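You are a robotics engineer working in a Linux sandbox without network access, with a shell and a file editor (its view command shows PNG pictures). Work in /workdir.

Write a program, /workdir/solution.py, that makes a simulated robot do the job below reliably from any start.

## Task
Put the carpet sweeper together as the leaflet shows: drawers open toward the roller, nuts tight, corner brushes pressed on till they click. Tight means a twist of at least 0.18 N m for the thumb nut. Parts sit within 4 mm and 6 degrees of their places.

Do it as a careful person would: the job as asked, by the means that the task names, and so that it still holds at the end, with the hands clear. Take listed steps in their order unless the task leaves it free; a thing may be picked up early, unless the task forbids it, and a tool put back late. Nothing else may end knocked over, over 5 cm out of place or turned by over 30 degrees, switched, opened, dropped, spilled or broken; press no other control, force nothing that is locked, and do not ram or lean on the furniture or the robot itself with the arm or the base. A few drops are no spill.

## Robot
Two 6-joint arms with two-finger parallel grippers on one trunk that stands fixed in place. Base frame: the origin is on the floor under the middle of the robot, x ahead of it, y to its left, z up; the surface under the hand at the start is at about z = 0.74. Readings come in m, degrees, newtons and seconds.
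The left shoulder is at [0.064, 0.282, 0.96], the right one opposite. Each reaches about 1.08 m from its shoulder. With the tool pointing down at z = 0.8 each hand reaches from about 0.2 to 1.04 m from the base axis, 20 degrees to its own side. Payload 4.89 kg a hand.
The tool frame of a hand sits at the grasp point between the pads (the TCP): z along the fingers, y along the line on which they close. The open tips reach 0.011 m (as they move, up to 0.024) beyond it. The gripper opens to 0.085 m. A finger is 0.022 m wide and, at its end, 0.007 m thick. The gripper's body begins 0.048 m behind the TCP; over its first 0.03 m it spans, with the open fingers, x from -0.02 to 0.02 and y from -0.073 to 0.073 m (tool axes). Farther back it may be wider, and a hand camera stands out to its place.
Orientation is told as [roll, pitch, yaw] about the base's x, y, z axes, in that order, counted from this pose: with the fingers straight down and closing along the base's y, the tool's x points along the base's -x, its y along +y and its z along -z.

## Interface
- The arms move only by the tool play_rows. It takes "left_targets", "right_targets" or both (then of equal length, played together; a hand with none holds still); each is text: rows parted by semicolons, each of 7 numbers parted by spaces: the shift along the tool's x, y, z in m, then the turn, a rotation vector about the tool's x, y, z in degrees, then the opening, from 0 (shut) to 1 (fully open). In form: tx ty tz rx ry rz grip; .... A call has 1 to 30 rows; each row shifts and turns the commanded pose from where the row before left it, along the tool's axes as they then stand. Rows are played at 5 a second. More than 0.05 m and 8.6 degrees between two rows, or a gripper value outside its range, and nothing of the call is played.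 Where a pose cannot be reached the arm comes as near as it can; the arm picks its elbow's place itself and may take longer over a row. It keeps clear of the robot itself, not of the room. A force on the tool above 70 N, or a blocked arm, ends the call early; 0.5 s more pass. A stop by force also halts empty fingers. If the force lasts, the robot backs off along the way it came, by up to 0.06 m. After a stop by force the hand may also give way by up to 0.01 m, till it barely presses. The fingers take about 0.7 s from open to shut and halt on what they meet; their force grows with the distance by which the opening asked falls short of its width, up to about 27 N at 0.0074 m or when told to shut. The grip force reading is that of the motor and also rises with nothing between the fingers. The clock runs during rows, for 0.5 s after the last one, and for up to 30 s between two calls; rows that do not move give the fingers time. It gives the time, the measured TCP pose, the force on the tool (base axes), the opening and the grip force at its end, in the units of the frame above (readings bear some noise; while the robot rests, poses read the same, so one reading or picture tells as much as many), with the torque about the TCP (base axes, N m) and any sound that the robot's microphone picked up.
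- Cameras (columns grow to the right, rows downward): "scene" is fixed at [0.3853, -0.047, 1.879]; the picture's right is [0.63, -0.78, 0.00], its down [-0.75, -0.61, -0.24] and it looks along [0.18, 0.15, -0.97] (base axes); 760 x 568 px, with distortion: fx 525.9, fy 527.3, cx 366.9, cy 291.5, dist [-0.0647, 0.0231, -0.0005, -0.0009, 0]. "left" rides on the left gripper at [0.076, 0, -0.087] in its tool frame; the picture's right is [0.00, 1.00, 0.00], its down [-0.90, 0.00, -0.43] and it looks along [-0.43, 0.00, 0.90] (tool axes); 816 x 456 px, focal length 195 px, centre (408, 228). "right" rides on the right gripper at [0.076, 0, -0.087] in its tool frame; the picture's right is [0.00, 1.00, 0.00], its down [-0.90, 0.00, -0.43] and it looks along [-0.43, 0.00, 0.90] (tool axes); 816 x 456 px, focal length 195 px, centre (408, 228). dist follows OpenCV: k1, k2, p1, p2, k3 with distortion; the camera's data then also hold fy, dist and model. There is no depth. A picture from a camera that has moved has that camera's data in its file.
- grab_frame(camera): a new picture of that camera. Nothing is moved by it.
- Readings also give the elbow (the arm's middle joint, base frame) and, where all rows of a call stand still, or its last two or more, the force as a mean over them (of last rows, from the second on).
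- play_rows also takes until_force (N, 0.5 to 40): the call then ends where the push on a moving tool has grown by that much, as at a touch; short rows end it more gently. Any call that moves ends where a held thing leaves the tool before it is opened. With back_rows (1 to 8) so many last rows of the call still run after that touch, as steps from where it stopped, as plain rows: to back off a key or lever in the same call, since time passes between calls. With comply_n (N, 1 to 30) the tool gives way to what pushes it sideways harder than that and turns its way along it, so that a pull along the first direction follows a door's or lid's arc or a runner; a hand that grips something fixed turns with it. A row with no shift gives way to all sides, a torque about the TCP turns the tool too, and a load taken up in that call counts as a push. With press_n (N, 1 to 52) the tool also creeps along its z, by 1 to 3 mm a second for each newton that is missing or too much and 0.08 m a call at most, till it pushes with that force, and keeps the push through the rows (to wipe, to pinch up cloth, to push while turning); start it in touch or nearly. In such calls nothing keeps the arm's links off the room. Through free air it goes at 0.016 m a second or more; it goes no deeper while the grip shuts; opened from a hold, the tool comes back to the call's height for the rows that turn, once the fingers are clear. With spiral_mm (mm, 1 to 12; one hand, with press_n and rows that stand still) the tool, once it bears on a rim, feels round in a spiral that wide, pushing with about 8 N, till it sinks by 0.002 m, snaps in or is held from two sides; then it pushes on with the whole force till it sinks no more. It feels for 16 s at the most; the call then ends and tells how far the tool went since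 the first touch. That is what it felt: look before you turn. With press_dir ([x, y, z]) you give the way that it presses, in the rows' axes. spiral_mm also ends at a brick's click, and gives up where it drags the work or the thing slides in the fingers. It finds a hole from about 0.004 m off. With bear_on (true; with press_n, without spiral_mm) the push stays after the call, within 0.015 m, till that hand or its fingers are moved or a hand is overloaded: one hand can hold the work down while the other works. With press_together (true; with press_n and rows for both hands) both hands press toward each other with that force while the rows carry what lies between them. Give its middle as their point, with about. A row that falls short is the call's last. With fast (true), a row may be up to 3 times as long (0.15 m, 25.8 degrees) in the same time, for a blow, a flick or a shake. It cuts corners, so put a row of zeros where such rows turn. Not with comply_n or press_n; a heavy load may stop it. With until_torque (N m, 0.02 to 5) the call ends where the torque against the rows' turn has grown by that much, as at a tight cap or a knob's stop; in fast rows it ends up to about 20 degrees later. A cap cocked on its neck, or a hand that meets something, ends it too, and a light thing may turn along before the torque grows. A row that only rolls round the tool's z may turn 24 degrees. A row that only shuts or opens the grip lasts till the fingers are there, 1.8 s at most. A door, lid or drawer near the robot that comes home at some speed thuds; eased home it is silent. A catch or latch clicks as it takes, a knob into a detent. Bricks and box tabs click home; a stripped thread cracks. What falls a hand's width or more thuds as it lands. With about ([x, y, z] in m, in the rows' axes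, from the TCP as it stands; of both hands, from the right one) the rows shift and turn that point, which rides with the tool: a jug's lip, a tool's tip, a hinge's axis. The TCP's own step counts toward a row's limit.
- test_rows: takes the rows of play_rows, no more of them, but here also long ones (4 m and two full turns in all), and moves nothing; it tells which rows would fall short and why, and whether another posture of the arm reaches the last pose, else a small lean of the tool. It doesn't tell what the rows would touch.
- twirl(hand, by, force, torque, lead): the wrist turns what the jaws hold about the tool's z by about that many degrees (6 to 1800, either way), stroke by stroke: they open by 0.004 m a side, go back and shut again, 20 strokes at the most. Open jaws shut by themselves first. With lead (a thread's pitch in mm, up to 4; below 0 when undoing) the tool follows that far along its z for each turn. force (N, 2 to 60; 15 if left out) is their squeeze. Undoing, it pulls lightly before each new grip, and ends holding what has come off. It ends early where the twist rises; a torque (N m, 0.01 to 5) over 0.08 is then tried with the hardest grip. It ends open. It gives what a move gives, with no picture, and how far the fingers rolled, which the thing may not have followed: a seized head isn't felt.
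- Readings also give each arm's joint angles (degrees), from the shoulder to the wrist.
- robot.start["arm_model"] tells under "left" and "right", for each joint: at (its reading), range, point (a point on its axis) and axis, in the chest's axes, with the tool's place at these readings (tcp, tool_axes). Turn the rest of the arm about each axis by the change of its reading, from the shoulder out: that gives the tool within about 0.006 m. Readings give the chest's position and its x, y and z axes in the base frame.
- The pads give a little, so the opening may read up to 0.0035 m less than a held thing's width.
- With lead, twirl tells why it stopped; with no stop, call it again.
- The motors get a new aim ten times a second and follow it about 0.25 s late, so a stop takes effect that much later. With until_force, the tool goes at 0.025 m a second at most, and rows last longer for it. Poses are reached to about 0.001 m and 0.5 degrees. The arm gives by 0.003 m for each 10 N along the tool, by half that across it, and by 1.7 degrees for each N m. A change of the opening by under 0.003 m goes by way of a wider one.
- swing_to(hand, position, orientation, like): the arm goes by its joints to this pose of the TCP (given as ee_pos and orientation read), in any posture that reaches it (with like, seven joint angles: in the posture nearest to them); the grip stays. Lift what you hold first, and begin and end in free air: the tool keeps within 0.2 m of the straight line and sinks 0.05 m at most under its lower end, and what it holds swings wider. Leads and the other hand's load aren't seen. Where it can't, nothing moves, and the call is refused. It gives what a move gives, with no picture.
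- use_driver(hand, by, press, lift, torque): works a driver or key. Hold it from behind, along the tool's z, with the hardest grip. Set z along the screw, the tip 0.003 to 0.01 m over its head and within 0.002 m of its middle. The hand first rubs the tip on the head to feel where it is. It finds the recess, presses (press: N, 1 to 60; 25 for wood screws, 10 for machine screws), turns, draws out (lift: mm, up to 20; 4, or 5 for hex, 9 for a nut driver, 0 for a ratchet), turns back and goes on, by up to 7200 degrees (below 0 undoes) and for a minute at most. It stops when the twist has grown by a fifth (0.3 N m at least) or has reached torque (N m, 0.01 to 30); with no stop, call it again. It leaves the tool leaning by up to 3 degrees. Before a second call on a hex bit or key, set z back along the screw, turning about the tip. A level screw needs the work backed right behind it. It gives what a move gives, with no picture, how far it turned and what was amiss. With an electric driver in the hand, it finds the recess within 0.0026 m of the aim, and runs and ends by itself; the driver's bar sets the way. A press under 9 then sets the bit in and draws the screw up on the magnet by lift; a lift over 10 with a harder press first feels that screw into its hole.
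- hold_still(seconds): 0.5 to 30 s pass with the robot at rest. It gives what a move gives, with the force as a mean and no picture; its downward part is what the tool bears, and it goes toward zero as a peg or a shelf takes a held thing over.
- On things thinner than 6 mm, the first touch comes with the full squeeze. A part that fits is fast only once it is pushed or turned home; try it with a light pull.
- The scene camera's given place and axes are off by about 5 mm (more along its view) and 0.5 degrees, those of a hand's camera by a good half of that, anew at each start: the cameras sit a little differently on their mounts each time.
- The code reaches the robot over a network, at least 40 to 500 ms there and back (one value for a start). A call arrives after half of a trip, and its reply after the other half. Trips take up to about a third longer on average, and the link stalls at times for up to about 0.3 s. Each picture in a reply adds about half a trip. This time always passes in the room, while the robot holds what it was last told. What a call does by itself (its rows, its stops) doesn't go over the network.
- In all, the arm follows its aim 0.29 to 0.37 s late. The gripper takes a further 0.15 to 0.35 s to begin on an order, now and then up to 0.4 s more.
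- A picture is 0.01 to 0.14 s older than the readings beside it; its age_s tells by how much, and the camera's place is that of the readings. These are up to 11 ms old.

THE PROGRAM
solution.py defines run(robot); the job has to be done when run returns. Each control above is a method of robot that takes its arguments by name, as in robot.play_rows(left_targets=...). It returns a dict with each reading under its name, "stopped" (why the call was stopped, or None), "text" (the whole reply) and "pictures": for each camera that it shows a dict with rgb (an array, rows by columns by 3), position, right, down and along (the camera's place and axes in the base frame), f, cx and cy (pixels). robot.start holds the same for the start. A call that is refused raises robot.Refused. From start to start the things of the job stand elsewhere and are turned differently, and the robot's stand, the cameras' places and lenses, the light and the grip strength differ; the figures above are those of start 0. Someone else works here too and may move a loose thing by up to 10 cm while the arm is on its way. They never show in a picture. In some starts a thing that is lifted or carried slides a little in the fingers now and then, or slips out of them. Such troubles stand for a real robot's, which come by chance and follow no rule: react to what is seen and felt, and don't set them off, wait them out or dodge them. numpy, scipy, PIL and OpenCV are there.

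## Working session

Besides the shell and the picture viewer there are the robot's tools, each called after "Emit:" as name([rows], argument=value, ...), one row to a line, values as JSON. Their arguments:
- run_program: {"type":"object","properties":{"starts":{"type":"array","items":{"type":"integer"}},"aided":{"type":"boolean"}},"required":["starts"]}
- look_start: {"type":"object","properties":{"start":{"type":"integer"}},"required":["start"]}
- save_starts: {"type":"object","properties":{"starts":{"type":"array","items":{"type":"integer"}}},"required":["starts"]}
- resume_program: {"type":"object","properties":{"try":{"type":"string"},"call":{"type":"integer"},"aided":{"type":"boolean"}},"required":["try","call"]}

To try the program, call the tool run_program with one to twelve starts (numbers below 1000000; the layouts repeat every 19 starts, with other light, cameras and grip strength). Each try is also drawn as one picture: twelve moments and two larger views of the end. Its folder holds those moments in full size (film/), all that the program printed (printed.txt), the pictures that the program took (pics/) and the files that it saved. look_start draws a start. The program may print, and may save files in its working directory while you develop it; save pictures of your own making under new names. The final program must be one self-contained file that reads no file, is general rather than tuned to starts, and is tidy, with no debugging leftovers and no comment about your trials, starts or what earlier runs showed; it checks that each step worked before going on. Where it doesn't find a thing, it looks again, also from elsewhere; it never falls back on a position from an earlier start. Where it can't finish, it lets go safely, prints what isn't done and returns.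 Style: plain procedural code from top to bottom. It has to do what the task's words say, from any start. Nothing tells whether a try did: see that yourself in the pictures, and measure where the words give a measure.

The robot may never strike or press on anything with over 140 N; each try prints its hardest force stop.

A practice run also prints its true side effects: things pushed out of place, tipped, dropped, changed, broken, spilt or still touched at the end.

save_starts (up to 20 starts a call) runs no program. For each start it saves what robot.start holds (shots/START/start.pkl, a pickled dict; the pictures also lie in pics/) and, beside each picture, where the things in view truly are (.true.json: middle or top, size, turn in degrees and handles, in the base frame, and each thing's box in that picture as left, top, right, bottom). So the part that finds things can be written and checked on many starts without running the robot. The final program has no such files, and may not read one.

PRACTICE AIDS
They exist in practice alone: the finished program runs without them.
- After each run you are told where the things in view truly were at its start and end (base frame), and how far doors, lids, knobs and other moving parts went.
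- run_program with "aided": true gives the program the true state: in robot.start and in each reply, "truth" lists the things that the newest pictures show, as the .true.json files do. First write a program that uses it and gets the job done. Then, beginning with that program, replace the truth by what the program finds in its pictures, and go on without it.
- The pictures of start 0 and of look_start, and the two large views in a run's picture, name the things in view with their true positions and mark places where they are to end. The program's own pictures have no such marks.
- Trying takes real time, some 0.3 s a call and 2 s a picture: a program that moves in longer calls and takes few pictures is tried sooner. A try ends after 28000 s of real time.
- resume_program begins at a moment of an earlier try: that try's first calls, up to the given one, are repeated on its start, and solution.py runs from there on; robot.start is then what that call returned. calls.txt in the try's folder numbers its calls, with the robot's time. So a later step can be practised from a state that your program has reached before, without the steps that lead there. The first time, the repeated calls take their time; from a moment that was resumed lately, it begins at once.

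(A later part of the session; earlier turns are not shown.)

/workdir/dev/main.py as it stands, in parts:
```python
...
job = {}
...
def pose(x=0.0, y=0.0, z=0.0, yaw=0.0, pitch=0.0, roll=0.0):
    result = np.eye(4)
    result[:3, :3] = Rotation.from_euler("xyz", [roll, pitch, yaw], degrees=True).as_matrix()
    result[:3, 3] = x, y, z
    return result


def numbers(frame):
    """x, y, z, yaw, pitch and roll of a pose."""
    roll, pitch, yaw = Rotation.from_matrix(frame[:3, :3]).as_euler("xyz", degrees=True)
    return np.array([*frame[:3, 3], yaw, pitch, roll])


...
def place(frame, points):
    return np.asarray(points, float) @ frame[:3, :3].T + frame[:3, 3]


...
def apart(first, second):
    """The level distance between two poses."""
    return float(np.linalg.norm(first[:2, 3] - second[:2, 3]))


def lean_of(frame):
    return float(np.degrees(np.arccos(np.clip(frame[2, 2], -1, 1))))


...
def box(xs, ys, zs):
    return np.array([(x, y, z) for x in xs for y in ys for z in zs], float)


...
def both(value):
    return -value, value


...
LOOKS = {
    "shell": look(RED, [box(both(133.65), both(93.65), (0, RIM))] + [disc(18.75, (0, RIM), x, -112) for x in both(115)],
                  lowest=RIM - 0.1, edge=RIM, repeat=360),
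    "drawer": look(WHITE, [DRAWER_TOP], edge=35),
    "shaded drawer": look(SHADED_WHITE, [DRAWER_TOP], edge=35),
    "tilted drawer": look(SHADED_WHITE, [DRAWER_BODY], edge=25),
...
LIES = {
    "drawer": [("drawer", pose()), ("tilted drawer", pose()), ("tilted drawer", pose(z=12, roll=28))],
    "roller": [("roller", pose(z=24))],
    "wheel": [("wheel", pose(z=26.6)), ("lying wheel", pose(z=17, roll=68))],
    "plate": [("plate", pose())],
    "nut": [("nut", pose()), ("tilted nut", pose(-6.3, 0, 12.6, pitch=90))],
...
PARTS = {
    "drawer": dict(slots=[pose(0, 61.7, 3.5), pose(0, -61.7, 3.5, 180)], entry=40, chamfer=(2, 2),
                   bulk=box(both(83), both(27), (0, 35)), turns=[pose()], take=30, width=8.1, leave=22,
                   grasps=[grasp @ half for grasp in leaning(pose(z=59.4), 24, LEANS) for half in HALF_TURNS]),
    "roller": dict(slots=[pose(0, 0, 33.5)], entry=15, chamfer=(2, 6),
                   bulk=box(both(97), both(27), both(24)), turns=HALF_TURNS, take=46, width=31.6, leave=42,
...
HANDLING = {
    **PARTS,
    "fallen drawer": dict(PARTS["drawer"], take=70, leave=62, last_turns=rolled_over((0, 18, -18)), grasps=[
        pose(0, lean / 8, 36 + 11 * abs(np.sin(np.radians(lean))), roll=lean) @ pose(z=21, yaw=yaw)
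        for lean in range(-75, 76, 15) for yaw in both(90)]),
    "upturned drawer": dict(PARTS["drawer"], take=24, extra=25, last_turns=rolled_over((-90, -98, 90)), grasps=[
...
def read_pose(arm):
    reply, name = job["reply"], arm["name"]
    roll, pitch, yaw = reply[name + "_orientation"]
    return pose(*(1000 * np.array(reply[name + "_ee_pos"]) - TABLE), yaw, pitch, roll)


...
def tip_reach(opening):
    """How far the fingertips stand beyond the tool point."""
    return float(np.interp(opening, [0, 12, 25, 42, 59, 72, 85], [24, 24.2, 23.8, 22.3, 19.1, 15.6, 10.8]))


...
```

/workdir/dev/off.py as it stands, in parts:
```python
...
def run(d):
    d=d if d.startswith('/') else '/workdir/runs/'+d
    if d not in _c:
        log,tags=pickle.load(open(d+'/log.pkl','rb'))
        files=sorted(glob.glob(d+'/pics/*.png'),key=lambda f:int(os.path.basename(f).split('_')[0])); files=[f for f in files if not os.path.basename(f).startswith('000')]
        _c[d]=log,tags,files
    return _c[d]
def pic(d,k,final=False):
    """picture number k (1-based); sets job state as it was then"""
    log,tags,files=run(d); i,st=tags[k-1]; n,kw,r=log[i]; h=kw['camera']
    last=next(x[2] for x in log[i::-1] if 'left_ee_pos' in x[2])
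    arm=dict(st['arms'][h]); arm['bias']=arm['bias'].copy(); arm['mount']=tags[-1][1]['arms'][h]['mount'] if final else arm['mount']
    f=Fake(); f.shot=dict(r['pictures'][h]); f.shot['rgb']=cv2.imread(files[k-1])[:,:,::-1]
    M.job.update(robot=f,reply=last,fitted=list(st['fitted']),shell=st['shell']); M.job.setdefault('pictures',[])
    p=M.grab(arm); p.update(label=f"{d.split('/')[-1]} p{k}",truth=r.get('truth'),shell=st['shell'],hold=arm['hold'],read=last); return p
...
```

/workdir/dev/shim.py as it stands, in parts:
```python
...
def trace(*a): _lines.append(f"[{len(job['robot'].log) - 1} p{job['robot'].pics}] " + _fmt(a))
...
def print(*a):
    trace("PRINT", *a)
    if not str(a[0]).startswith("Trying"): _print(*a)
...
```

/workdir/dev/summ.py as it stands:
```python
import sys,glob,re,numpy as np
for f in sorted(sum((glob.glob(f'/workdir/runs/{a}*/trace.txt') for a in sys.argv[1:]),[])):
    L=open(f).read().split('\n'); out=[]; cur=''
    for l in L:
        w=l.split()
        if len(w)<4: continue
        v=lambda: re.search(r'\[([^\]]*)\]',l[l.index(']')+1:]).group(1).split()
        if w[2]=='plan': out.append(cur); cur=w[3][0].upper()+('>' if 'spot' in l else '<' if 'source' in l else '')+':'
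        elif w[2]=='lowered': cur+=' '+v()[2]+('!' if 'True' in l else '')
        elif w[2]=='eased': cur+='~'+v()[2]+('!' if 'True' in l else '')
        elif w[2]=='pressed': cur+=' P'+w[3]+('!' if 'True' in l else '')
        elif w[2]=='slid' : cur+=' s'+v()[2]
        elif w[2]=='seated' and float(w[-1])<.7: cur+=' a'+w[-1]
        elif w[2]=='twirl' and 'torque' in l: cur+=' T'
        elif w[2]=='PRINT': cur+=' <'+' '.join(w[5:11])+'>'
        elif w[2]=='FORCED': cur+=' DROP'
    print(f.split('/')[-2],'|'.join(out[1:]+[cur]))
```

View /workdir/v/a.png

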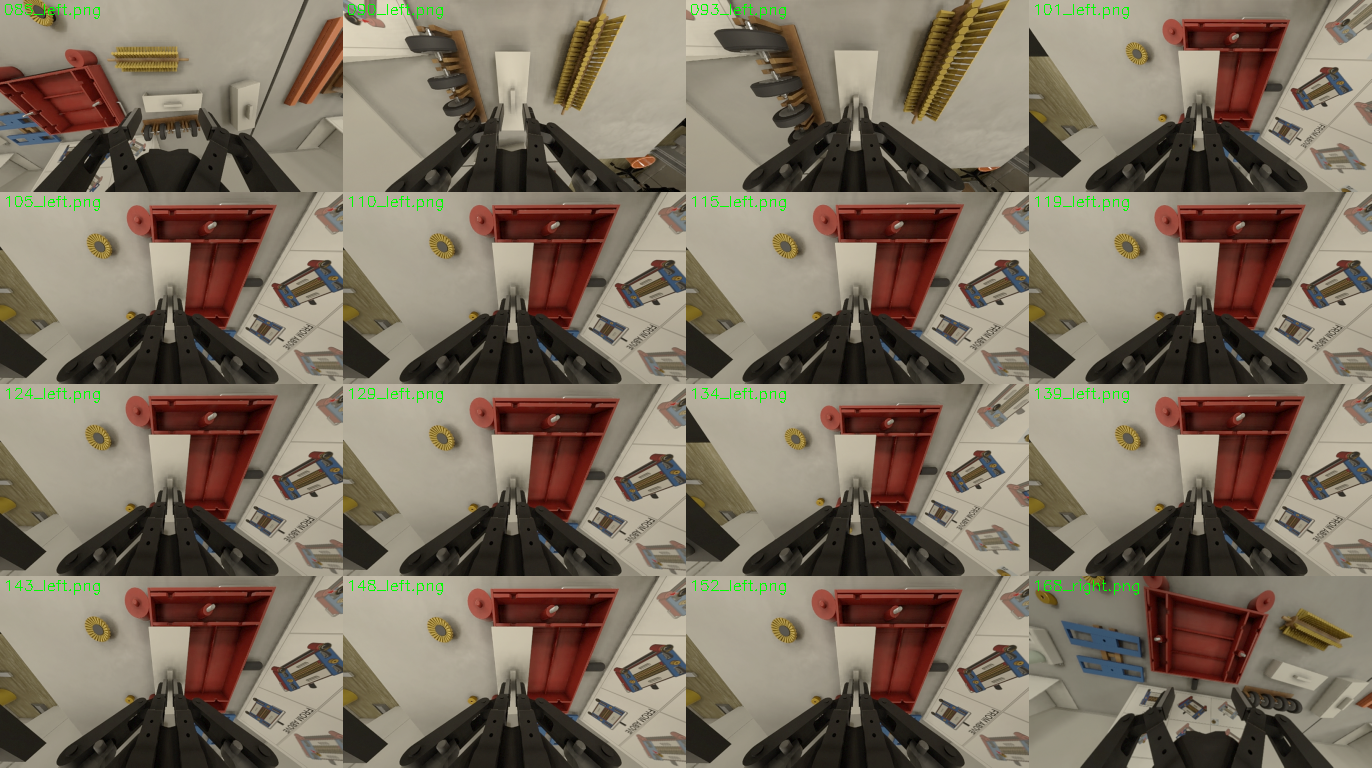

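Emit:
run_program(starts=[74,75,76,77,78,79,80,81,82,83,84,85], aided=true)

```text
start 74: the program ran to its end; ended at 1249 s after 628 calls; force stops 0; side effects: none; picture: runs/027_start74/film.png
truly, at the start (base frame, m): sweeper shell middle [0.758, -0.021, 0.768], turned -96.0 degrees; brush roller middle [0.552, 0.161, 0.765], turned 3.0 degrees; sweeper wheel middle [0.896, 0.338, 0.774], turned -180.0 degrees; sweeper wheel middle [0.896, 0.286, 0.774], turned 180.0 degrees; sweeper wheel middle [0.896, 0.234, 0.774], turned 180.0 degrees; sweeper wheel middle [0.896, 0.182, 0.774], turned -180.0 degrees; dust drawer middle [0.721, 0.245, 0.764], turned -100.0 degrees; axle plate middle [0.713, -0.348, 0.753], turned 4.0 degrees; dust drawer middle [0.807, 0.242, 0.764], turned -90.0 degrees; axle plate middle [0.803, -0.341, 0.753], turned 4.0 degrees; thumb nut middle [0.584, -0.304, 0.746], turned -32.0 degrees; corner brush middle [0.537, -0.097, 0.751], turned -17.0 degrees; thumb nut middle [0.624, -0.221, 0.746], turned -73.0 degrees; corner brush middle [0.505, -0.279, 0.751], turned -87.0 degrees; plate rest middle [0.758, -0.344, 0.745], turned -86.0 degrees; white plug middle [0.667, -0.489, 0.745], turned 0.0 degrees
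truly, at the end (base frame, m): sweeper shell middle [0.758, -0.02, 0.768], turned -96.0 degrees; brush roller middle [0.747, -0.017, 0.774], turned -6.0 degrees; sweeper wheel middle [0.698, 0.094, 0.774], turned 175.0 degrees; sweeper wheel middle [0.797, -0.132, 0.774], turned 175.0 degrees; sweeper wheel middle [0.678, -0.119, 0.774], turned 174.0 degrees; sweeper wheel middle [0.817, 0.082, 0.774], turned 175.0 degrees; dust drawer middle [0.809, -0.025, 0.767], turned -95.0 degrees; axle plate middle [0.738, -0.124, 0.782], turned 84.0 degrees; dust drawer middle [0.687, -0.013, 0.767], turned 84.0 degrees; axle plate middle [0.759, 0.087, 0.782], turned 85.0 degrees; thumb nut middle [0.758, 0.088, 0.792], turned -19.0 degrees; corner brush middle [0.647, 0.107, 0.79], turned -7.0 degrees; thumb nut middle [0.737, -0.125, 0.792], turned 99.0 degrees; corner brush middle [0.625, -0.122, 0.79], turned -87.0 degrees; blue plug middle [0.62, -0.517, 0.746], turned 0.0 degrees; white plug middle [0.667, -0.489, 0.745], turned 0.0 degrees
The sweeper is put together.

start 75: the program ran to its end; ended at 1058 s after 491 calls; force stops 0; side effects: none; picture: runs/027_start75/film.png
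truly, at the start (base frame, m): sweeper shell middle [0.518, -0.035, 0.768], turned 81.0 degrees; brush roller middle [0.56, 0.249, 0.765], turned -18.0 degrees; sweeper wheel middle [0.773, 0.401, 0.774], turned 179.0 degrees; sweeper wheel middle [0.772, 0.349, 0.774], turned 179.0 degrees; sweeper wheel middle [0.771, 0.297, 0.774], turned 179.0 degrees; sweeper wheel middle [0.77, 0.245, 0.774], turned 179.0 degrees; dust drawer middle [0.669, 0.276, 0.764], turned -91.0 degrees; axle plate middle [0.75, -0.295, 0.753], turned 0.0 degrees; dust drawer middle [0.77, 0.011, 0.764], turned -126.0 degrees; axle plate middle [0.84, -0.295, 0.753], turned 0.0 degrees; thumb nut middle [0.614, -0.253, 0.746], turned 21.0 degrees; corner brush middle [0.634, -0.355, 0.751], turned -28.0 degrees; thumb nut middle [0.769, -0.148, 0.746], turned -54.0 degrees; corner brush middle [0.519, -0.322, 0.751], turned -99.0 degrees; plate rest middle [0.795, -0.295, 0.745], turned -90.0 degrees; white plug middle [0.617, -0.489, 0.745], turned 0.0 degrees
truly, at the end (base frame, m): sweeper shell middle [0.516, -0.034, 0.768], turned 81.0 degrees; brush roller middle [0.527, -0.037, 0.774], turned 171.0 degrees; sweeper wheel middle [0.603, 0.06, 0.774], turned 171.0 degrees; sweeper wheel middle [0.484, 0.08, 0.774], turned 171.0 degrees; sweeper wheel middle [0.57, -0.151, 0.774], turned 171.0 degrees; sweeper wheel middle [0.45, -0.131, 0.774], turned 171.0 degrees; dust drawer middle [0.465, -0.026, 0.767], turned 81.0 degrees; axle plate middle [0.511, -0.141, 0.782], turned 82.0 degrees; dust drawer middle [0.587, -0.045, 0.767], turned -99.0 degrees; axle plate middle [0.543, 0.07, 0.782], turned 81.0 degrees; thumb nut middle [0.543, 0.07, 0.792], turned 37.0 degrees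; corner brush middle [0.655, 0.06, 0.79], turned -30.0 degrees; thumb nut middle [0.51, -0.142, 0.792], turned -113.0 degrees; corner brush middle [0.619, -0.167, 0.79], turned -111.0 degrees; blue plug middle [0.57, -0.517, 0.746], turned 0.0 degrees; white plug middle [0.617, -0.489, 0.745], turned 0.0 degrees
The sweeper is put together.

start 76: the program ran to its end; ended at 1489 s after 666 calls; force stops 0; side effects: none; picture: runs/027_start76/film.png
truly, at the start (base frame, m): sweeper shell middle [0.462, 0.027, 0.768], turned 3.0 degrees; brush roller middle [0.469, 0.33, 0.765], turned 24.0 degrees; sweeper wheel middle [0.82, 0.437, 0.774], turned 170.0 degrees; sweeper wheel middle [0.811, 0.386, 0.774], turned 170.0 degrees; sweeper wheel middle [0.802, 0.335, 0.774], turned 170.0 degrees; sweeper wheel middle [0.794, 0.284, 0.774], turned 170.0 degrees; dust drawer middle [0.605, 0.348, 0.764], turned -95.0 degrees; axle plate middle [0.663, -0.305, 0.753], turned 8.0 degrees; dust drawer middle [0.69, 0.339, 0.764], turned -85.0 degrees; axle plate middle [0.752, -0.292, 0.753], turned 8.0 degrees; thumb nut middle [0.58, -0.279, 0.746], turned 26.0 degrees; corner brush middle [0.407, -0.22, 0.751], turned 135.0 degrees; thumb nut middle [0.752, -0.029, 0.746], turned 139.0 degrees; corner brush middle [0.443, -0.345, 0.751], turned 31.0 degrees; plate rest middle [0.707, -0.299, 0.745], turned -82.0 degrees; wheel cradle middle [0.806, 0.361, 0.759], turned -100.0 degrees
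truly, at the end (base frame, m): sweeper shell middle [0.46, 0.027, 0.768], turned 3.0 degrees; brush roller middle [0.459, 0.017, 0.774], turned -87.0 degrees; sweeper wheel middle [0.563, 0.083, 0.774], turned 93.0 degrees; sweeper wheel middle [0.569, -0.037, 0.774], turned 93.0 degrees; sweeper wheel middle [0.356, -0.049, 0.774], turned 93.0 degrees; sweeper wheel middle [0.35, 0.071, 0.774], turned 93.0 degrees; dust drawer middle [0.464, -0.045, 0.767], turned -176.0 degrees; axle plate middle [0.566, 0.024, 0.782], turned -177.0 degrees; dust drawer middle [0.457, 0.079, 0.767], turned 3.0 degrees; axle plate middle [0.353, 0.011, 0.782], turned -177.0 degrees; thumb nut middle [0.353, 0.01, 0.792], turned -90.0 degrees; corner brush middle [0.582, -0.088, 0.79], turned -116.0 degrees; thumb nut middle [0.567, 0.023, 0.792], turned -1.0 degrees; corner brush middle [0.352, -0.102, 0.79], turned 49.0 degrees; blue plug middle [0.52, -0.467, 0.746], turned 0.0 degrees; white plug middle [0.567, -0.439, 0.745], turned 0.0 degrees
The sweeper is put together.

start 77: the program ran to its end; ended at 1110 s after 490 calls; force stops 0; side effects: none; picture: runs/027_start77/film.png
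truly, at the start (base frame, m): sweeper shell middle [0.811, 0.079, 0.768], turned -90.0 degrees; brush roller middle [0.674, 0.371, 0.765], turned 1.0 degrees; sweeper wheel middle [0.946, 0.424, 0.774], turned 165.0 degrees; sweeper wheel middle [0.932, 0.373, 0.774], turned 165.0 degrees; sweeper wheel middle [0.919, 0.323, 0.774], turned 165.0 degrees; sweeper wheel middle [0.906, 0.273, 0.774], turned 165.0 degrees; dust drawer middle [0.536, 0.227, 0.764], turned -72.0 degrees; axle plate middle [0.842, -0.202, 0.753], turned -3.0 degrees; dust drawer middle [0.791, 0.373, 0.764], turned -112.0 degrees; axle plate middle [0.932, -0.206, 0.753], turned -3.0 degrees; thumb nut middle [0.776, -0.271, 0.746], turned 22.0 degrees; corner brush middle [0.779, -0.363, 0.751], turned 179.0 degrees; thumb nut middle [0.554, 0.051, 0.746], turned 176.0 degrees; corner brush middle [0.554, -0.093, 0.751], turned -79.0 degrees; wheel cradle middle [0.925, 0.348, 0.759], turned -105.0 degrees; blue plug middle [0.67, -0.417, 0.746], turned 0.0 degrees
truly, at the end (base frame, m): sweeper shell middle [0.81, 0.079, 0.768], turned -90.0 degrees; brush roller middle [0.799, 0.082, 0.774], turned 0.0 degrees; sweeper wheel middle [0.738, -0.026, 0.774], turned 180.0 degrees; sweeper wheel middle [0.859, -0.028, 0.774], turned 180.0 degrees; sweeper wheel middle [0.74, 0.187, 0.774], turned 180.0 degrees; sweeper wheel middle [0.86, 0.187, 0.774], turned 180.0 degrees; dust drawer middle [0.738, 0.081, 0.767], turned 90.0 degrees; axle plate middle [0.8, -0.028, 0.782], turned -90.0 degrees; dust drawer middle [0.861, 0.079, 0.767], turned -90.0 degrees; axle plate middle [0.8, 0.186, 0.782], turned 90.0 degrees; thumb nut middle [0.799, -0.027, 0.792], turned 16.0 degrees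; corner brush middle [0.687, -0.034, 0.79], turned 179.0 degrees; thumb nut middle [0.8, 0.187, 0.792], turned -162.0 degrees; corner brush middle [0.688, 0.196, 0.79], turned -65.0 degrees; blue plug middle [0.67, -0.417, 0.746], turned 0.0 degrees; white plug middle [0.717, -0.389, 0.745], turned 0.0 degrees
The sweeper is put together.

start 78: the program ran to its end; ended at 1166 s after 592 calls; force stops 0; side effects: none; picture: runs/027_start78/film.png
truly, at the start (base frame, m): sweeper shell middle [0.656, -0.021, 0.768], turned -89.0 degrees; brush roller middle [0.501, 0.252, 0.765], turned -19.0 degrees; sweeper wheel middle [0.793, 0.37, 0.774], turned 177.0 degrees; sweeper wheel middle [0.79, 0.318, 0.774], turned 177.0 degrees; sweeper wheel middle [0.788, 0.266, 0.774], turned 177.0 degrees; sweeper wheel middle [0.785, 0.215, 0.774], turned 177.0 degrees; dust drawer middle [0.615, 0.264, 0.764], turned 81.0 degrees; axle plate middle [0.7, -0.295, 0.753], turned 0.0 degrees; dust drawer middle [0.703, 0.267, 0.764], turned -90.0 degrees; axle plate middle [0.79, -0.295, 0.753], turned 0.0 degrees; thumb nut middle [0.491, -0.34, 0.746], turned -80.0 degrees; corner brush middle [0.436, -0.164, 0.751], turned 106.0 degrees; thumb nut middle [0.627, -0.238, 0.746], turned -161.0 degrees; corner brush middle [0.588, -0.32, 0.751], turned 0.0 degrees; wheel cradle middle [0.788, 0.292, 0.759], turned -93.0 degrees; plate rest middle [0.745, -0.295, 0.745], turned -90.0 degrees
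truly, at the end (base frame, m): sweeper shell middle [0.655, -0.02, 0.768], turned -88.0 degrees; brush roller middle [0.644, -0.02, 0.774], turned 2.0 degrees; sweeper wheel middle [0.588, -0.128, 0.774], turned -178.0 degrees; sweeper wheel middle [0.708, -0.125, 0.774], turned -178.0 degrees; sweeper wheel middle [0.582, 0.086, 0.774], turned -178.0 degrees; sweeper wheel middle [0.702, 0.089, 0.774], turned -178.0 degrees; dust drawer middle [0.706, -0.017, 0.767], turned -88.0 degrees; axle plate middle [0.649, -0.126, 0.782], turned 92.0 degrees; dust drawer middle [0.584, -0.023, 0.767], turned 92.0 degrees; axle plate middle [0.643, 0.087, 0.782], turned 92.0 degrees; thumb nut middle [0.648, -0.126, 0.792], turned 74.0 degrees; corner brush middle [0.53, 0.092, 0.79], turned 105.0 degrees; thumb nut middle [0.642, 0.087, 0.792], turned -166.0 degrees; corner brush middle [0.536, -0.138, 0.79], turned 17.0 degrees; blue plug middle [0.52, -0.517, 0.746], turned 0.0 degrees; white plug middle [0.567, -0.489, 0.745], turned 0.0 degrees
The sweeper is put together.

start 79: the program ran to its end; ended at 1131 s after 542 calls; force stops 0; side effects: none; picture: runs/027_start79/film.png
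truly, at the start (base frame, m): sweeper shell middle [0.648, -0.008, 0.768], turned -89.0 degrees; brush roller middle [0.492, 0.276, 0.765], turned 2.0 degrees; sweeper wheel middle [0.787, 0.352, 0.774], turned -178.0 degrees; sweeper wheel middle [0.789, 0.3, 0.774], turned -178.0 degrees; sweeper wheel middle [0.791, 0.249, 0.774], turned -178.0 degrees; sweeper wheel middle [0.793, 0.197, 0.774], turned -178.0 degrees; dust drawer middle [0.584, 0.248, 0.764], turned -97.0 degrees; axle plate middle [0.665, -0.289, 0.753], turned -11.0 degrees; dust drawer middle [0.705, 0.289, 0.764], turned -92.0 degrees; axle plate middle [0.753, -0.307, 0.753], turned -11.0 degrees; thumb nut middle [0.578, -0.314, 0.746], turned 105.0 degrees; corner brush middle [0.485, -0.249, 0.751], turned -49.0 degrees; thumb nut middle [0.417, -0.171, 0.746], turned 131.0 degrees; corner brush middle [0.377, -0.314, 0.751], turned 38.0 degrees; wheel cradle middle [0.79, 0.274, 0.759], turned -88.0 degrees; plate rest middle [0.709, -0.298, 0.745], turned -101.0 degrees
truly, at the end (base frame, m): sweeper shell middle [0.647, -0.008, 0.768], turned -89.0 degrees; brush roller middle [0.636, -0.007, 0.774], turned 1.0 degrees; sweeper wheel middle [0.574, 0.099, 0.774], turned -179.0 degrees; sweeper wheel middle [0.699, -0.114, 0.774], turned -179.0 degrees; sweeper wheel middle [0.579, -0.115, 0.774], turned -179.0 degrees; sweeper wheel middle [0.695, 0.101, 0.774], turned -179.0 degrees; dust drawer middle [0.698, -0.007, 0.767], turned -89.0 degrees; axle plate middle [0.636, 0.1, 0.782], turned -89.0 degrees; dust drawer middle [0.575, -0.008, 0.767], turned 91.0 degrees; axle plate middle [0.638, -0.115, 0.782], turned -88.0 degrees; thumb nut middle [0.638, -0.114, 0.792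], turned 121.0 degrees; corner brush middle [0.523, 0.106, 0.79], turned -33.0 degrees; thumb nut middle [0.635, 0.1, 0.792], turned 136.0 degrees; corner brush middle [0.526, -0.124, 0.79], turned 44.0 degrees; blue plug middle [0.52, -0.517, 0.746], turned 0.0 degrees; white plug middle [0.567, -0.489, 0.745], turned 0.0 degrees
The sweeper is put together.

start 80: the program ran to its end; ended at 1022 s after 485 calls; force stops 0; side effects: none; picture: runs/027_start80/film.png
truly, at the start (base frame, m): sweeper shell middle [0.658, 0.065, 0.768], turned -91.0 degrees; brush roller middle [0.411, 0.255, 0.765], turned 14.0 degrees; sweeper wheel middle [0.784, 0.473, 0.774], turned -176.0 degrees; sweeper wheel middle [0.788, 0.421, 0.774], turned -176.0 degrees; sweeper wheel middle [0.791, 0.369, 0.774], turned -176.0 degrees; sweeper wheel middle [0.795, 0.317, 0.774], turned -176.0 degrees; dust drawer middle [0.554, 0.386, 0.764], turned -94.0 degrees; axle plate middle [0.614, -0.201, 0.753], turned -4.0 degrees; dust drawer middle [0.658, 0.362, 0.764], turned -87.0 degrees; axle plate middle [0.704, -0.207, 0.753], turned -4.0 degrees; thumb nut middle [0.495, -0.133, 0.746], turned 90.0 degrees; corner brush middle [0.433, 0.049, 0.751], turned -131.0 degrees; thumb nut middle [0.439, -0.113, 0.746], turned 175.0 degrees; corner brush middle [0.477, -0.241, 0.751], turned -158.0 degrees; plate rest middle [0.659, -0.204, 0.745], turned -94.0 degrees; wheel cradle middle [0.789, 0.395, 0.759], turned -86.0 degrees
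truly, at the end (base frame, m): sweeper shell middle [0.658, 0.065, 0.768], turned -91.0 degrees; brush roller middle [0.648, 0.066, 0.774], turned 179.0 degrees; sweeper wheel middle [0.71, 0.171, 0.774], turned 179.0 degrees; sweeper wheel middle [0.589, 0.174, 0.774], turned 179.0 degrees; sweeper wheel middle [0.585, -0.039, 0.774], turned 179.0 degrees; sweeper wheel middle [0.705, -0.041, 0.774], turned 179.0 degrees; dust drawer middle [0.709, 0.065, 0.767], turned -91.0 degrees; axle plate middle [0.65, 0.174, 0.782], turned 89.0 degrees; dust drawer middle [0.585, 0.068, 0.767], turned 89.0 degrees; axle plate middle [0.646, -0.042, 0.782], turned -90.0 degrees; thumb nut middle [0.645, -0.041, 0.792], turned 76.0 degrees; corner brush middle [0.533, -0.047, 0.79], turned -177.0 degrees; thumb nut middle [0.649, 0.173, 0.792], turned -176.0 degrees; corner brush middle [0.537, 0.183, 0.79], turned -130.0 degrees; blue plug middle [0.52, -0.417, 0.746], turned 0.0 degrees; white plug middle [0.567, -0.389, 0.745], turned 0.0 degrees
The sweeper is put together.

start 81: the program ran to its end; ended at 1176 s after 480 calls; force stops 0; side effects: none; picture: runs/027_start81/film.png
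truly, at the start (base frame, m): sweeper shell middle [0.751, -0.133, 0.768], turned -90.0 degrees; brush roller middle [0.533, 0.14, 0.765], turned 24.0 degrees; sweeper wheel middle [0.896, 0.238, 0.774], turned -180.0 degrees; sweeper wheel middle [0.896, 0.186, 0.774], turned -180.0 degrees; sweeper wheel middle [0.896, 0.134, 0.774], turned -180.0 degrees; sweeper wheel middle [0.896, 0.082, 0.774], turned -180.0 degrees; dust drawer middle [0.701, 0.163, 0.764], turned -64.0 degrees; axle plate middle [0.783, -0.396, 0.753], turned 0.0 degrees; dust drawer middle [0.813, 0.165, 0.764], turned -90.0 degrees; axle plate middle [0.873, -0.396, 0.753], turned 0.0 degrees; thumb nut middle [0.548, -0.533, 0.746], turned -165.0 degrees; corner brush middle [0.658, -0.476, 0.751], turned -36.0 degrees; thumb nut middle [0.699, -0.345, 0.746], turned -47.0 degrees; corner brush middle [0.556, -0.154, 0.751], turned 40.0 degrees; plate rest middle [0.828, -0.396, 0.745], turned -90.0 degrees; white plug middle [0.667, -0.589, 0.745], turned 0.0 degrees
truly, at the end (base frame, m): sweeper shell middle [0.75, -0.133, 0.768], turned -90.0 degrees; brush roller middle [0.739, -0.132, 0.774], turned 0.0 degrees; sweeper wheel middle [0.68, -0.24, 0.774], turned 180.0 degrees; sweeper wheel middle [0.679, -0.026, 0.774], turned 180.0 degrees; sweeper wheel middle [0.799, -0.025, 0.774], turned 180.0 degrees; sweeper wheel middle [0.799, -0.239, 0.774], turned 180.0 degrees; dust drawer middle [0.801, -0.132, 0.767], turned -90.0 degrees; axle plate middle [0.74, -0.24, 0.782], turned 90.0 degrees; dust drawer middle [0.678, -0.134, 0.767], turned 90.0 degrees; axle plate middle [0.74, -0.025, 0.782], turned 90.0 degrees; thumb nut middle [0.74, -0.239, 0.792], turned -157.0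 degrees; corner brush middle [0.628, -0.017, 0.79], turned -21.0 degrees; thumb nut middle [0.74, -0.025, 0.792], turned -26.0 degrees; corner brush middle [0.628, -0.247, 0.79], turned -5.0 degrees; blue plug middle [0.62, -0.617, 0.746], turned 0.0 degrees; white plug middle [0.667, -0.589, 0.745], turned 0.0 degrees
The sweeper is put together.

start 82: the program ran to its end; ended at 985 s after 471 calls; force stops 0; side effects: none; picture: runs/027_start82/film.png
truly, at the start (base frame, m): sweeper shell middle [0.775, -0.031, 0.768], turned -91.0 degrees; brush roller middle [0.692, 0.235, 0.765], turned 11.0 degrees; sweeper wheel middle [0.888, 0.336, 0.774], turned -179.0 degrees; sweeper wheel middle [0.889, 0.284, 0.774], turned -179.0 degrees; sweeper wheel middle [0.89, 0.232, 0.774], turned -179.0 degrees; sweeper wheel middle [0.89, 0.18, 0.774], turned -179.0 degrees; dust drawer middle [0.56, 0.079, 0.764], turned -101.0 degrees; axle plate middle [0.78, -0.327, 0.753], turned 1.0 degrees; dust drawer middle [0.807, 0.25, 0.764], turned -90.0 degrees; axle plate middle [0.87, -0.326, 0.753], turned 1.0 degrees; thumb nut middle [0.646, -0.366, 0.746], turned 56.0 degrees; corner brush middle [0.546, -0.179, 0.751], turned -80.0 degrees; thumb nut middle [0.542, -0.048, 0.746], turned 16.0 degrees; corner brush middle [0.501, -0.257, 0.751], turned 38.0 degrees; white plug middle [0.667, -0.489, 0.745], turned 0.0 degrees; plate rest middle [0.825, -0.327, 0.745], turned -89.0 degrees
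truly, at the end (base frame, m): sweeper shell middle [0.774, -0.031, 0.768], turned -91.0 degrees; brush roller middle [0.764, -0.03, 0.774], turned 179.0 degrees; sweeper wheel middle [0.702, -0.137, 0.774], turned 179.0 degrees; sweeper wheel middle [0.822, -0.137, 0.774], turned 179.0 degrees; sweeper wheel middle [0.705, 0.078, 0.774], turned 180.0 degrees; sweeper wheel middle [0.825, 0.078, 0.774], turned 179.0 degrees; dust drawer middle [0.826, -0.031, 0.767], turned -91.0 degrees; axle plate middle [0.765, 0.078, 0.782], turned 89.0 degrees; dust drawer middle [0.703, -0.029, 0.767], turned 89.0 degrees; axle plate middle [0.763, -0.137, 0.782], turned 88.0 degrees; thumb nut middle [0.762, -0.137, 0.792], turned 20.0 degrees; corner brush middle [0.65, -0.143, 0.79], turned -96.0 degrees; thumb nut middle [0.765, 0.077, 0.792], turned -14.0 degrees; corner brush middle [0.653, 0.087, 0.79], turned 38.0 degrees; blue plug middle [0.62, -0.517, 0.746], turned 0.0 degrees; white plug middle [0.667, -0.489, 0.745], turned 0.0 degrees
The sweeper is put together.

start 83: the program ran to its end; ended at 1007 s after 499 calls; force stops 0; side effects: none; picture: runs/027_start83/film.png
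truly, at the start (base frame, m): sweeper shell middle [0.818, -0.015, 0.768], turned -91.0 degrees; brush roller middle [0.567, 0.231, 0.765], turned 29.0 degrees; sweeper wheel middle [0.946, 0.338, 0.774], turned -180.0 degrees; sweeper wheel middle [0.946, 0.286, 0.774], turned 180.0 degrees; sweeper wheel middle [0.946, 0.234, 0.774], turned 180.0 degrees; sweeper wheel middle [0.946, 0.182, 0.774], turned -180.0 degrees; dust drawer middle [0.764, 0.266, 0.764], turned 40.0 degrees; axle plate middle [0.808, -0.319, 0.753], turned -10.0 degrees; dust drawer middle [0.832, 0.438, 0.764], turned -164.0 degrees; axle plate middle [0.896, -0.334, 0.753], turned -10.0 degrees; thumb nut middle [0.707, -0.261, 0.746], turned 98.0 degrees; corner brush middle [0.619, -0.107, 0.751], turned -1.0 degrees; thumb nut middle [0.723, -0.349, 0.746], turned 62.0 degrees; corner brush middle [0.648, -0.257, 0.751], turned -162.0 degrees
truly, at the end (base frame, m): sweeper shell middle [0.818, -0.014, 0.768], turned -91.0 degrees; brush roller middle [0.807, -0.013, 0.774], turned -1.0 degrees; sweeper wheel middle [0.869, 0.093, 0.774], turned 179.0 degrees; sweeper wheel middle [0.749, 0.095, 0.774], turned 179.0 degrees; sweeper wheel middle [0.746, -0.119, 0.774], turned 179.0 degrees; sweeper wheel middle [0.867, -0.122, 0.774], turned 179.0 degrees; dust drawer middle [0.87, -0.015, 0.767], turned -91.0 degrees; axle plate middle [0.809, 0.093, 0.782], turned -91.0 degrees; dust drawer middle [0.747, -0.012, 0.767], turned 89.0 degrees; axle plate middle [0.806, -0.12, 0.782], turned -91.0 degrees; thumb nut middle [0.806, -0.12, 0.792], turned 91.0 degrees; corner brush middle [0.694, -0.127, 0.79], turned -17.0 degrees; thumb nut middle [0.809, 0.093, 0.792], turned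 73.0 degrees; corner brush middle [0.697, 0.103, 0.79], turned -164.0 degrees; blue plug middle [0.67, -0.517, 0.746], turned 0.0 degrees; white plug middle [0.717, -0.489, 0.745], turned 0.0 degrees
The sweeper is put together.

start 84: the program ran to its end; ended at 989 s after 471 calls; force stops 0; side effects: none; picture: runs/027_start84/film.png
truly, at the start (base frame, m): sweeper shell middle [0.636, 0.029, 0.768], turned -92.0 degrees; brush roller middle [0.488, 0.318, 0.765], turned 7.0 degrees; sweeper wheel middle [0.796, 0.388, 0.774], turned -180.0 degrees; sweeper wheel middle [0.796, 0.336, 0.774], turned 180.0 degrees; sweeper wheel middle [0.796, 0.284, 0.774], turned 180.0 degrees; sweeper wheel middle [0.796, 0.232, 0.774], turned -180.0 degrees; dust drawer middle [0.604, 0.353, 0.764], turned -72.0 degrees; axle plate middle [0.696, -0.259, 0.753], turned 3.0 degrees; dust drawer middle [0.709, 0.307, 0.764], turned -85.0 degrees; axle plate middle [0.786, -0.254, 0.753], turned 3.0 degrees; thumb nut middle [0.511, -0.252, 0.746], turned 4.0 degrees; corner brush middle [0.352, -0.137, 0.751], turned 123.0 degrees; thumb nut middle [0.616, -0.23, 0.746], turned 4.0 degrees; corner brush middle [0.466, -0.171, 0.751], turned -10.0 degrees; plate rest middle [0.741, -0.257, 0.745], turned -87.0 degrees; wheel cradle middle [0.795, 0.31, 0.759], turned -90.0 degrees
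truly, at the end (base frame, m): sweeper shell middle [0.635, 0.03, 0.768], turned -92.0 degrees; brush roller middle [0.624, 0.031, 0.774], turned -2.0 degrees; sweeper wheel middle [0.687, 0.137, 0.774], turned 179.0 degrees; sweeper wheel middle [0.568, 0.139, 0.774], turned 178.0 degrees; sweeper wheel middle [0.681, -0.078, 0.774], turned 179.0 degrees; sweeper wheel middle [0.561, -0.074, 0.774], turned 179.0 degrees; dust drawer middle [0.685, 0.029, 0.767], turned -92.0 degrees; axle plate middle [0.622, -0.077, 0.782], turned 90.0 degrees; dust drawer middle [0.563, 0.032, 0.767], turned 89.0 degrees; axle plate middle [0.628, 0.138, 0.782], turned 88.0 degrees; thumb nut middle [0.621, -0.076, 0.792], turned -9.0 degrees; corner brush middle [0.509, -0.081, 0.79], turned 106.0 degrees; thumb nut middle [0.627, 0.138, 0.792], turned -17.0 degrees; corner brush middle [0.515, 0.149, 0.79], turned 34.0 degrees; blue plug middle [0.52, -0.467, 0.746], turned 0.0 degrees; white plug middle [0.567, -0.439, 0.745], turned 0.0 degrees
The sweeper is put together.

start 85: the program ran to its end; ended at 932 s after 454 calls; force stops 0; side effects: none; picture: runs/027_start85/film.png
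truly, at the start (base frame, m): sweeper shell middle [0.608, 0.034, 0.768], turned -91.0 degrees; brush roller middle [0.494, 0.323, 0.765], turned 23.0 degrees; sweeper wheel middle [0.764, 0.449, 0.774], turned 170.0 degrees; sweeper wheel middle [0.755, 0.397, 0.774], turned 170.0 degrees; sweeper wheel middle [0.747, 0.346, 0.774], turned 170.0 degrees; sweeper wheel middle [0.738, 0.295, 0.774], turned 170.0 degrees; dust drawer middle [0.629, 0.335, 0.764], turned -76.0 degrees; axle plate middle [0.706, -0.281, 0.753], turned -11.0 degrees; dust drawer middle [0.893, 0.442, 0.764], turned 62.0 degrees; axle plate middle [0.795, -0.298, 0.753], turned -11.0 degrees; thumb nut middle [0.605, -0.383, 0.746], turned 88.0 degrees; corner brush middle [0.505, -0.372, 0.751], turned -82.0 degrees; thumb nut middle [0.578, -0.22, 0.746], turned 23.0 degrees; corner brush middle [0.516, -0.246, 0.751], turned 94.0 degrees; plate rest middle [0.75, -0.289, 0.745], turned -101.0 degrees; white plug middle [0.567, -0.439, 0.745], turned 0.0 degrees
truly, at the end (base frame, m): sweeper shell middle [0.608, 0.034, 0.768], turned -91.0 degrees; brush roller middle [0.597, 0.036, 0.774], turned -1.0 degrees; sweeper wheel middle [0.54, 0.143, 0.774], turned 179.0 degrees; sweeper wheel middle [0.656, -0.073, 0.774], turned 179.0 degrees; sweeper wheel middle [0.536, -0.072, 0.774], turned 179.0 degrees; sweeper wheel middle [0.66, 0.141, 0.774], turned 179.0 degrees; dust drawer middle [0.536, 0.036, 0.767], turned 89.0 degrees; axle plate middle [0.6, 0.141, 0.782], turned -91.0 degrees; dust drawer middle [0.66, 0.033, 0.767], turned -91.0 degrees; axle plate middle [0.596, -0.072, 0.782], turned -90.0 degrees; thumb nut middle [0.599, 0.141, 0.792], turned 77.0 degrees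; corner brush middle [0.484, -0.079, 0.79], turned -73.0 degrees; thumb nut middle [0.596, -0.073, 0.792], turned 17.0 degrees; corner brush middle [0.487, 0.151, 0.79], turned 99.0 degrees; blue plug middle [0.52, -0.467, 0.746], turned 0.0 degrees; white plug middle [0.567, -0.439, 0.745], turned 0.0 degrees
The sweeper is put together.
```

```bash
cd /workdir; python3 dev/summ.py 027
```

```text
027_start74 D: -0.4|D: 6.3 -0.4|R: -0.5|W: 0.2|W: s-6.6 0.2|W: 3.6~-0.3|W: 3.8~0.|P: -0.|P: -0.2|N: <the right hand was stopped: stopped>|N: 6.3 T T|N: 0.3|N: 11.2~11.2 10.4~6.1 T T|B: 7.2~-0.6!|B: 0.1! <is put together.>
027_start75 D: s-5.4 -0.1|D: -0.4|R: -0.4 a0.52|W: 4.6~-0.1|W: -0.|W: -0.1|W: 0.3|P: <the right hand was stopped: stopped>|P: -0.3|P: -0.1|N: 10.4~5.8 T T|N: 6.2 T T|B: -0.4!|B: 0.2! <is put together.>
027_start76 D: -0.3|D: -0.4|R: 3.6~-0.6|W: 3.5~0.1|W: 0.2|W: <the left hand was stopped: stopped>|L>:|W: 1.|W: -0.|P: -0.1|P: -0.2|N: 6.2 T T|N: 6.1 T T|B: 1.7 <the brush slipped out of the>|F>:|F>: <the fingers met something on the>|F>: <the fingers met something on the>|F>: <the fingers met something on the>|F>:|B: 0.1!|B: 0.1! <is put together.>
027_start77 D: -0.6|D: -0.4|R: s0.4 1.8|W: 0.1|W: 0.6|W: -0.1|W: 0.1|P: -0.1|P>:|P: 0.3|N: 6.1 T T|N: 6.1 T T|B: -0.6!|B: 9.2 0.2! <is put together.>
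027_start78 D: s-8.5 4.5 4.7 4.3 5.7 4.8 3.7 0.4|D: s-5. 0.3|R: -0.4|W: s-5.6 -0.2|W: 0.1|W: 0.2|W: 0.1|P: s-2.9 -0.2|P: -0.1|N: <the right hand was stopped: stopped>|N: 6.4 T T|N: <the nut slipped out of the>|N: 6.4 T T|B: 9. 8.9 -0. P0.10!|B: 0.2! <is put together.>
027_start79 D: -0.6|D: -0.2|R: s0.6 9.1 5.7~1.7 a0.36 <the roller isn't seen in its>|F>:|R: 0.1|W: 0.4|W: -0.|W: 0.3|W: 0.1|P: -0.2|P: 0.|N: 11.3~11.3 6.3 T T|N: 10.3~6. T T|B: 7.7~-0.!|B: -0.3! <is put together.>
027_start80 D: <the drawer isn't where it was.>|D: -0.5|D: -0.3|R: -0.3|W: 4.7~-0.|W: -0.1|W: 0.2|W: 0.1|P: -0.4|P: -0.4|N: 6. T T|N: 6.2 T T|B: 8.4~-0.3!|B: -0.6! <is put together.>
027_start81 D: 35.3 -0.4|D: <the drawer isn't where it was.>|D: -0.5|R: -0.4 a0.57|W: 0.2|W: 0.1|W: -0.1|W: 2.5~0.6|P: -0.5|P: -0.3|N: 6.3 T T|N: 6.1 T T|B: 0.5!|B: -0.! <is put together.>
027_start82 D: -0.3|D: -0.7|R: -0.5|W: 2.7~0.1|W: 0.3|W: 0.4|W: 4.~0.1|P: 9.5 -0.4|P: -0.4|N: 10.9~10.8 6.1 T T|N: 5.9 T T|B: 0.3!|B: 0.1! <is put together.>
027_start83 D: -0.4|D: -0.1|R: -0.1 a0.54|W: 0.5|W: 2.1~0.1|W: 0.3|W: 4.1~0.4|P: -0.4|P: -0.4|N: 10.7~6.2 T T|N>:|N: 11.4~11.3 11.5 11.4~11.3 11.1~6.3 T T|B: -0.8!|B: 0.! <is put together.>
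027_start84 D: 8.1 -0.4|D: -0.5|R: -0.1|W: 3.4~-0.1|W: -0.2|W: 3.6~-0.2|W: 5.3~-0.3|P: -0.1|P: -0.6|N: 6.3 T T|N: 11.4~11.4 6.2 T T|B: 0.4!|B: 7.3~-0.1! <is put together.>
027_start85 D: -0.4|D: -0.3|R: s-0.1 -0.6 a0.54|W: 0.3|W: 0.1|W: -0.2|W: -0.1|P: -0.3|P: -0.4|N: 10.8~6. T T|N: 6.1 T T|B: -0.3!|B: -0.2! <is put together.>
```

```bash
cd /workdir; rm -rf dev/src_027; cp -r src dev/src_027; grep -n -A16 "plan brush" runs/027_start76/trace.txt | head -17 | cut -c1-150 | grep -v "confirm\|stray? tilted"; grep "plan fallen\|PRINT" runs/027_start76/trace.txt | cut -c1-150; grep -A19 "plan roller" runs/027_start79/trace.txt | head -20 | cut -c1-140 | grep -v "confirm\|shell"; cat > dev/ends.py <<'E'
from off import *
NAME=dict(drawer='dust drawer',roller='brush roller',wheel='sweeper wheel',plate='axle plate',nut='thumb nut',brush='corner brush')
E={k:[] for k in NAME}
for d in sorted(sum((glob.glob(f'/workdir/runs/{a}_start*') for a in sys.argv[1:]),[])):
    log,tags,_=run(d); T=log[tags[-1][0]][2]['truth']
    s=[t for t in T if 'shell' in t['name']][0]
    S=M.pose(*(1000*np.array(s['centre'])[:2]),0,M.numbers(tags[-1][1]['shell'])[3])@M.pose(y=-10)
    for k,n in NAME.items():
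        for t in T:
            if t['name']==n:
                P=M.pose(*1000*np.array(t['centre'])); e=min(M.apart(S@sl,P) for sl in M.PARTS[k]['slots'])
                E[k].append((e,t['tilt']))
for k,v in E.items(): v=np.array(v); print(k,len(v),'max off',v[:,0].max().round(1),'tilts',sorted(set(v[:,1].astype(int).tolist())))
E
cd dev; python3 ends.py 022 027
```

```text
187:[453 p104] plan brush [ 442.6 -345.1 0. -15. -0. -0. ] right [-15. -0. -0.] [581.8 -87.8 69.8 93.4 -0. 0. ] 
189-[459 p105] width 44.40
191-[460 p106] held [-0.8 0. 0.9 0. 0. 0. ] [-0.7 -0.1 0.8 -0.4 0.5 0. ]
192-[466 p107] in hand brush [ 0.7 -0.2 -1.1 -1.2 0.5 -0. ] 0.38 0.89 0.93 0.93 43.70 -1.09
193-[466 p107] shell [-0.4 -0.3 0.1] 1.00
194-[470 p108] in hand brush [ 0.1 -0.1 -0.3 -1.4 0.6 -0. ] 0.34 0.77 0.80 0.75 43.30 -0.28
195-[471 p108] STOP play_rows stopped in row 12 (right hand): the held thing left the tool; the commanded pose is now the measured one
196-[471 p108] lowered brush [-0. 0. 1.7 0. 0.1 -0.1] False
197-[473 p108] PRINT Trying again: the brush slipped out of the fingers.
198-[480 p109] shell [-0.5 0.3 -0.2] 1.00
199-[491 p112] stray? upturned brush 1.00 [638.1 -79.5 22.6 178.1 0.7 179.7]
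200-[491 p112] stray? brush 0.55 [511.1 12.4 48.9 1.4 0.9 -37.2]
201-[494 p113] plan fallen brush [638.1 -79.5 22.6 163.1 0.6 179.6] right [-16.5 44.4 0.6] [702. 90.4 36.3 90. -50. 0. ] spot
202-[499 p113] width 19.60
203-[500 p114] held [ 0.8 0. -0.5 0. 0. 0. ] [0. 0. 0. 0. 0. 0.]
[228 p58] PRINT Trying again: the left hand was stopped: stopped in row 16 (left hand): the held thing left the tool; the commanded pose is now the me
[473 p108] PRINT Trying again: the brush slipped out of the fingers.
[494 p113] plan fallen brush [638.1 -79.5 22.6 163.1 0.6 179.6] right [-16.5 44.4 0.6] [702. 90.4 36.3 90. -50. 0. ] spot
[523 p118] plan fallen brush [709.7 97.3 7.4 -1.8 -8.6 -51.1] left [ -1.8 -8.6 -51.1] [648. 210. 31. 0. 0. 0.] spot
[527 p118] PRINT Trying again: the fingers met something on the way to the fallen brush.
[544 p123] plan fallen brush [709.7 97.3 7.5 24.1 22.6 -47.9] left [ 24.1 22.6 -47.9] [666. 192. 31. 0. 0. 0.] spot
[548 p123] PRINT Trying again: the fingers met something on the way to the fallen brush.
[565 p128] plan fallen brush [709.8 97.4 6.8 -27.7 -34.5 -41.2] left [-27.7 -34.5 -41.2] [630. 228. 31. 0. 0. 0.] spot
[569 p128] PRINT Trying again: the fingers met something on the way to the fallen brush.
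[586 p133] plan fallen brush [709.7 97.3 7.8 54.2 43.8 -31. ] left [ 54.2 43.8 -31. ] [630. 228. 31. 0. 0. 0.] spot
[666 p149] PRINT The sweeper is put together.
[131 p35] plan roller [492.1 275.8 24. 92. -0. -0. ] right [92. -0. -0.] [636.7 -7.8 63. 90.7 -0. -0. ] 
[139 p36] width 31.70
[140 p37] held [0.6 0. 0.3 0. 0. 0. ] [-0.2 -0.2 3.4 -0. -2.9 0. ]
[146 p38] in hand roller [-0.1 -0.8 1.3 -0. -0.3 0.2] 1.38 0.22 0.69 0.69 31.70 1.27
[150 p39] in hand roller [ 1.1 -0.8 0.6 -0. 4.7 0.2] 2.29 0.47 0.67 0.77 31.70 0.62
[150 p39] slid roller [ 1.1 -0.8 0.6 -0. 4.7 0.2]
[152 p39] lowered roller [-0.3 0.5 9.1 0.2 -0.1 0. ] False
[155 p40] in hand roller [ 0.3 -0.2 -0.2 -0. 0.5 -0.1] 0.45 0.77 0.74 0.77 31.70 0.45
[156 p40] lowered roller [0. 0.2 5.7 0.1 0.1 0. ] False
[157 p40] eased roller [ 0.1 0. 1.7 -0. 2.2 -0.1] False
[162 p41] seated roller [ 1.4 0. -0. 0. -0. -0.2] 0.36
[162 p41] PRINT Trying again: the roller isn't seen in its place.
[174 p45] stray? roller 0.67 [636.3 -8.6 34.1 90.6 1.1 -2.3]
[177 p46] plan fallen roller [636.3 -8.6 34.1 -89.4 -1.1 2.3] left [-89.4 -1.1 2.3] [396. 12. 53.5 0. 0. 0. ] spot
[184 p46] width 31.70
drawer 48 max off 2.3 tilts [0]
roller 24 max off 3.2 tilts [90]
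wheel 96 max off 2.8 tilts [90]
plate 48 max off 2.1 tilts [0]
nut 48 max off 1.7 tilts [0]
brush 48 max off 2.1 tilts [0]
```

```bash
cd /workdir/dev && cat > br2.py <<'E'
from off import *
import re
R=[]
for d in sorted(sum((glob.glob(f'/workdir/runs/{a}_start*') for a in ('020','022','027')),[])):
    log,tags,_=run(d); n=0
    for l in open(d+'/trace.txt'):
        if 'plan brush' in l: n=0
        if 'in hand brush' in l:
            n+=1
            k=int(l.split()[1][1:-1]); v=[float(x) for x in re.sub(r'[\[\]]',' ',l.split('brush')[1]).split()]
            i,st=tags[k-1]; h=log[i][1]['camera']; M.job['reply']=next(x[2] for x in log[i::-1] if 'left_ee_pos' in x[2]); H=M.read_pose(st['arms'][h])
            c=[t for t in log[i][2]['truth'] if t['name']=='corner brush' and np.linalg.norm(1000*np.array(t['centre'])-M.TABLE-H[:3,3])<40]
            if c and n==2: R.append((c[0]['tilt'],v[3],v[4],v[6],v[7],max(v[8:10]),int(d[-2:]),k))
R=np.array(sorted(R)); lo=R[R[:,0]<4]
print(len(lo),np.percentile(abs(lo[:,1:6]),[0,5,50,95,100],axis=0)); print(R[R[:,0]>=4])
E
python3 br2.py; python3 - <<'E'
from main import *
for name,r in HANDLING.items():
    if name in PARTS: continue
    gap=r['take']/2
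    f=box((-11,0,11),both(gap)+both(gap+7),np.array([0,8,16])-tip_reach(2*gap))
    kind=name.split()[1]
    zs=[round(place(pose(z=LOOKS[kind]['rests'][-1])@t@g,f)[:,2].min()) for t in r.get('last_turns',r['turns']) for g in r['grasps'] if lean_of(t@g)<52]
    z2=[round(place(l@t@g,f)[:,2].min()) for _,l in LIES[kind] for t in r['turns'] for g in r['grasps'] if lean_of(l@t@g)<52]
    print(name,'set',sorted(set(zs))[:8],'take',sorted(set(z2))[:14])
E
```

```text
63 [[0.   0.   0.05 0.79 0.79]
 [0.   0.   0.06 0.92 0.89]
 [0.2  0.7  0.15 0.97 0.98]
 [0.59 2.16 0.37 1.   1.  ]
 [0.8  2.8  0.48 1.   1.  ]]
[[  4.    -0.8   -1.9    0.37   0.92   0.94  79.   122.  ]
 [  5.     0.    -0.4    0.29   0.94   0.93  78.   132.  ]
 [  6.    -0.7   -0.1    0.17   0.84   0.87  42.   104.  ]
 [  7.    -0.9   -0.     0.25   0.85   0.94  59.   114.  ]
 [  7.     1.1   -0.1    0.51   0.8    0.85  38.   123.  ]
 [  8.     0.4   -0.     0.25   0.85   0.89  54.   118.  ]
 [  9.    -1.4    0.6    0.34   0.77   0.8   76.   108.  ]]
fallen drawer set [38, 39, 40, 43, 45, 47, 48] take [39, 40, 41, 43, 44, 47, 48, 49, 51]
upturned drawer set [5, 6, 31, 33, 35, 37, 40] take []
fallen roller set [32, 33] take [32, 33]
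lying wheel set [18, 19] take [-8, -7, -6, -4, -3, -2, -1, 0, 2, 4, 6, 7, 8, 9]
fallen wheel set [12, 18] take [-6, -5, -4, -3, -2, -1, 0, 1, 3, 4, 5, 7, 8, 9]
fallen plate set [-6, 5] take [-6, 5]
fallen nut set [3, 4, 9] take [-9, -3, -2, 3, 5]
fallen brush set [13, 14, 16] take [-15, -14, -11, -9, -6, -1, 0, 5, 8, 12, 13, 14]
```

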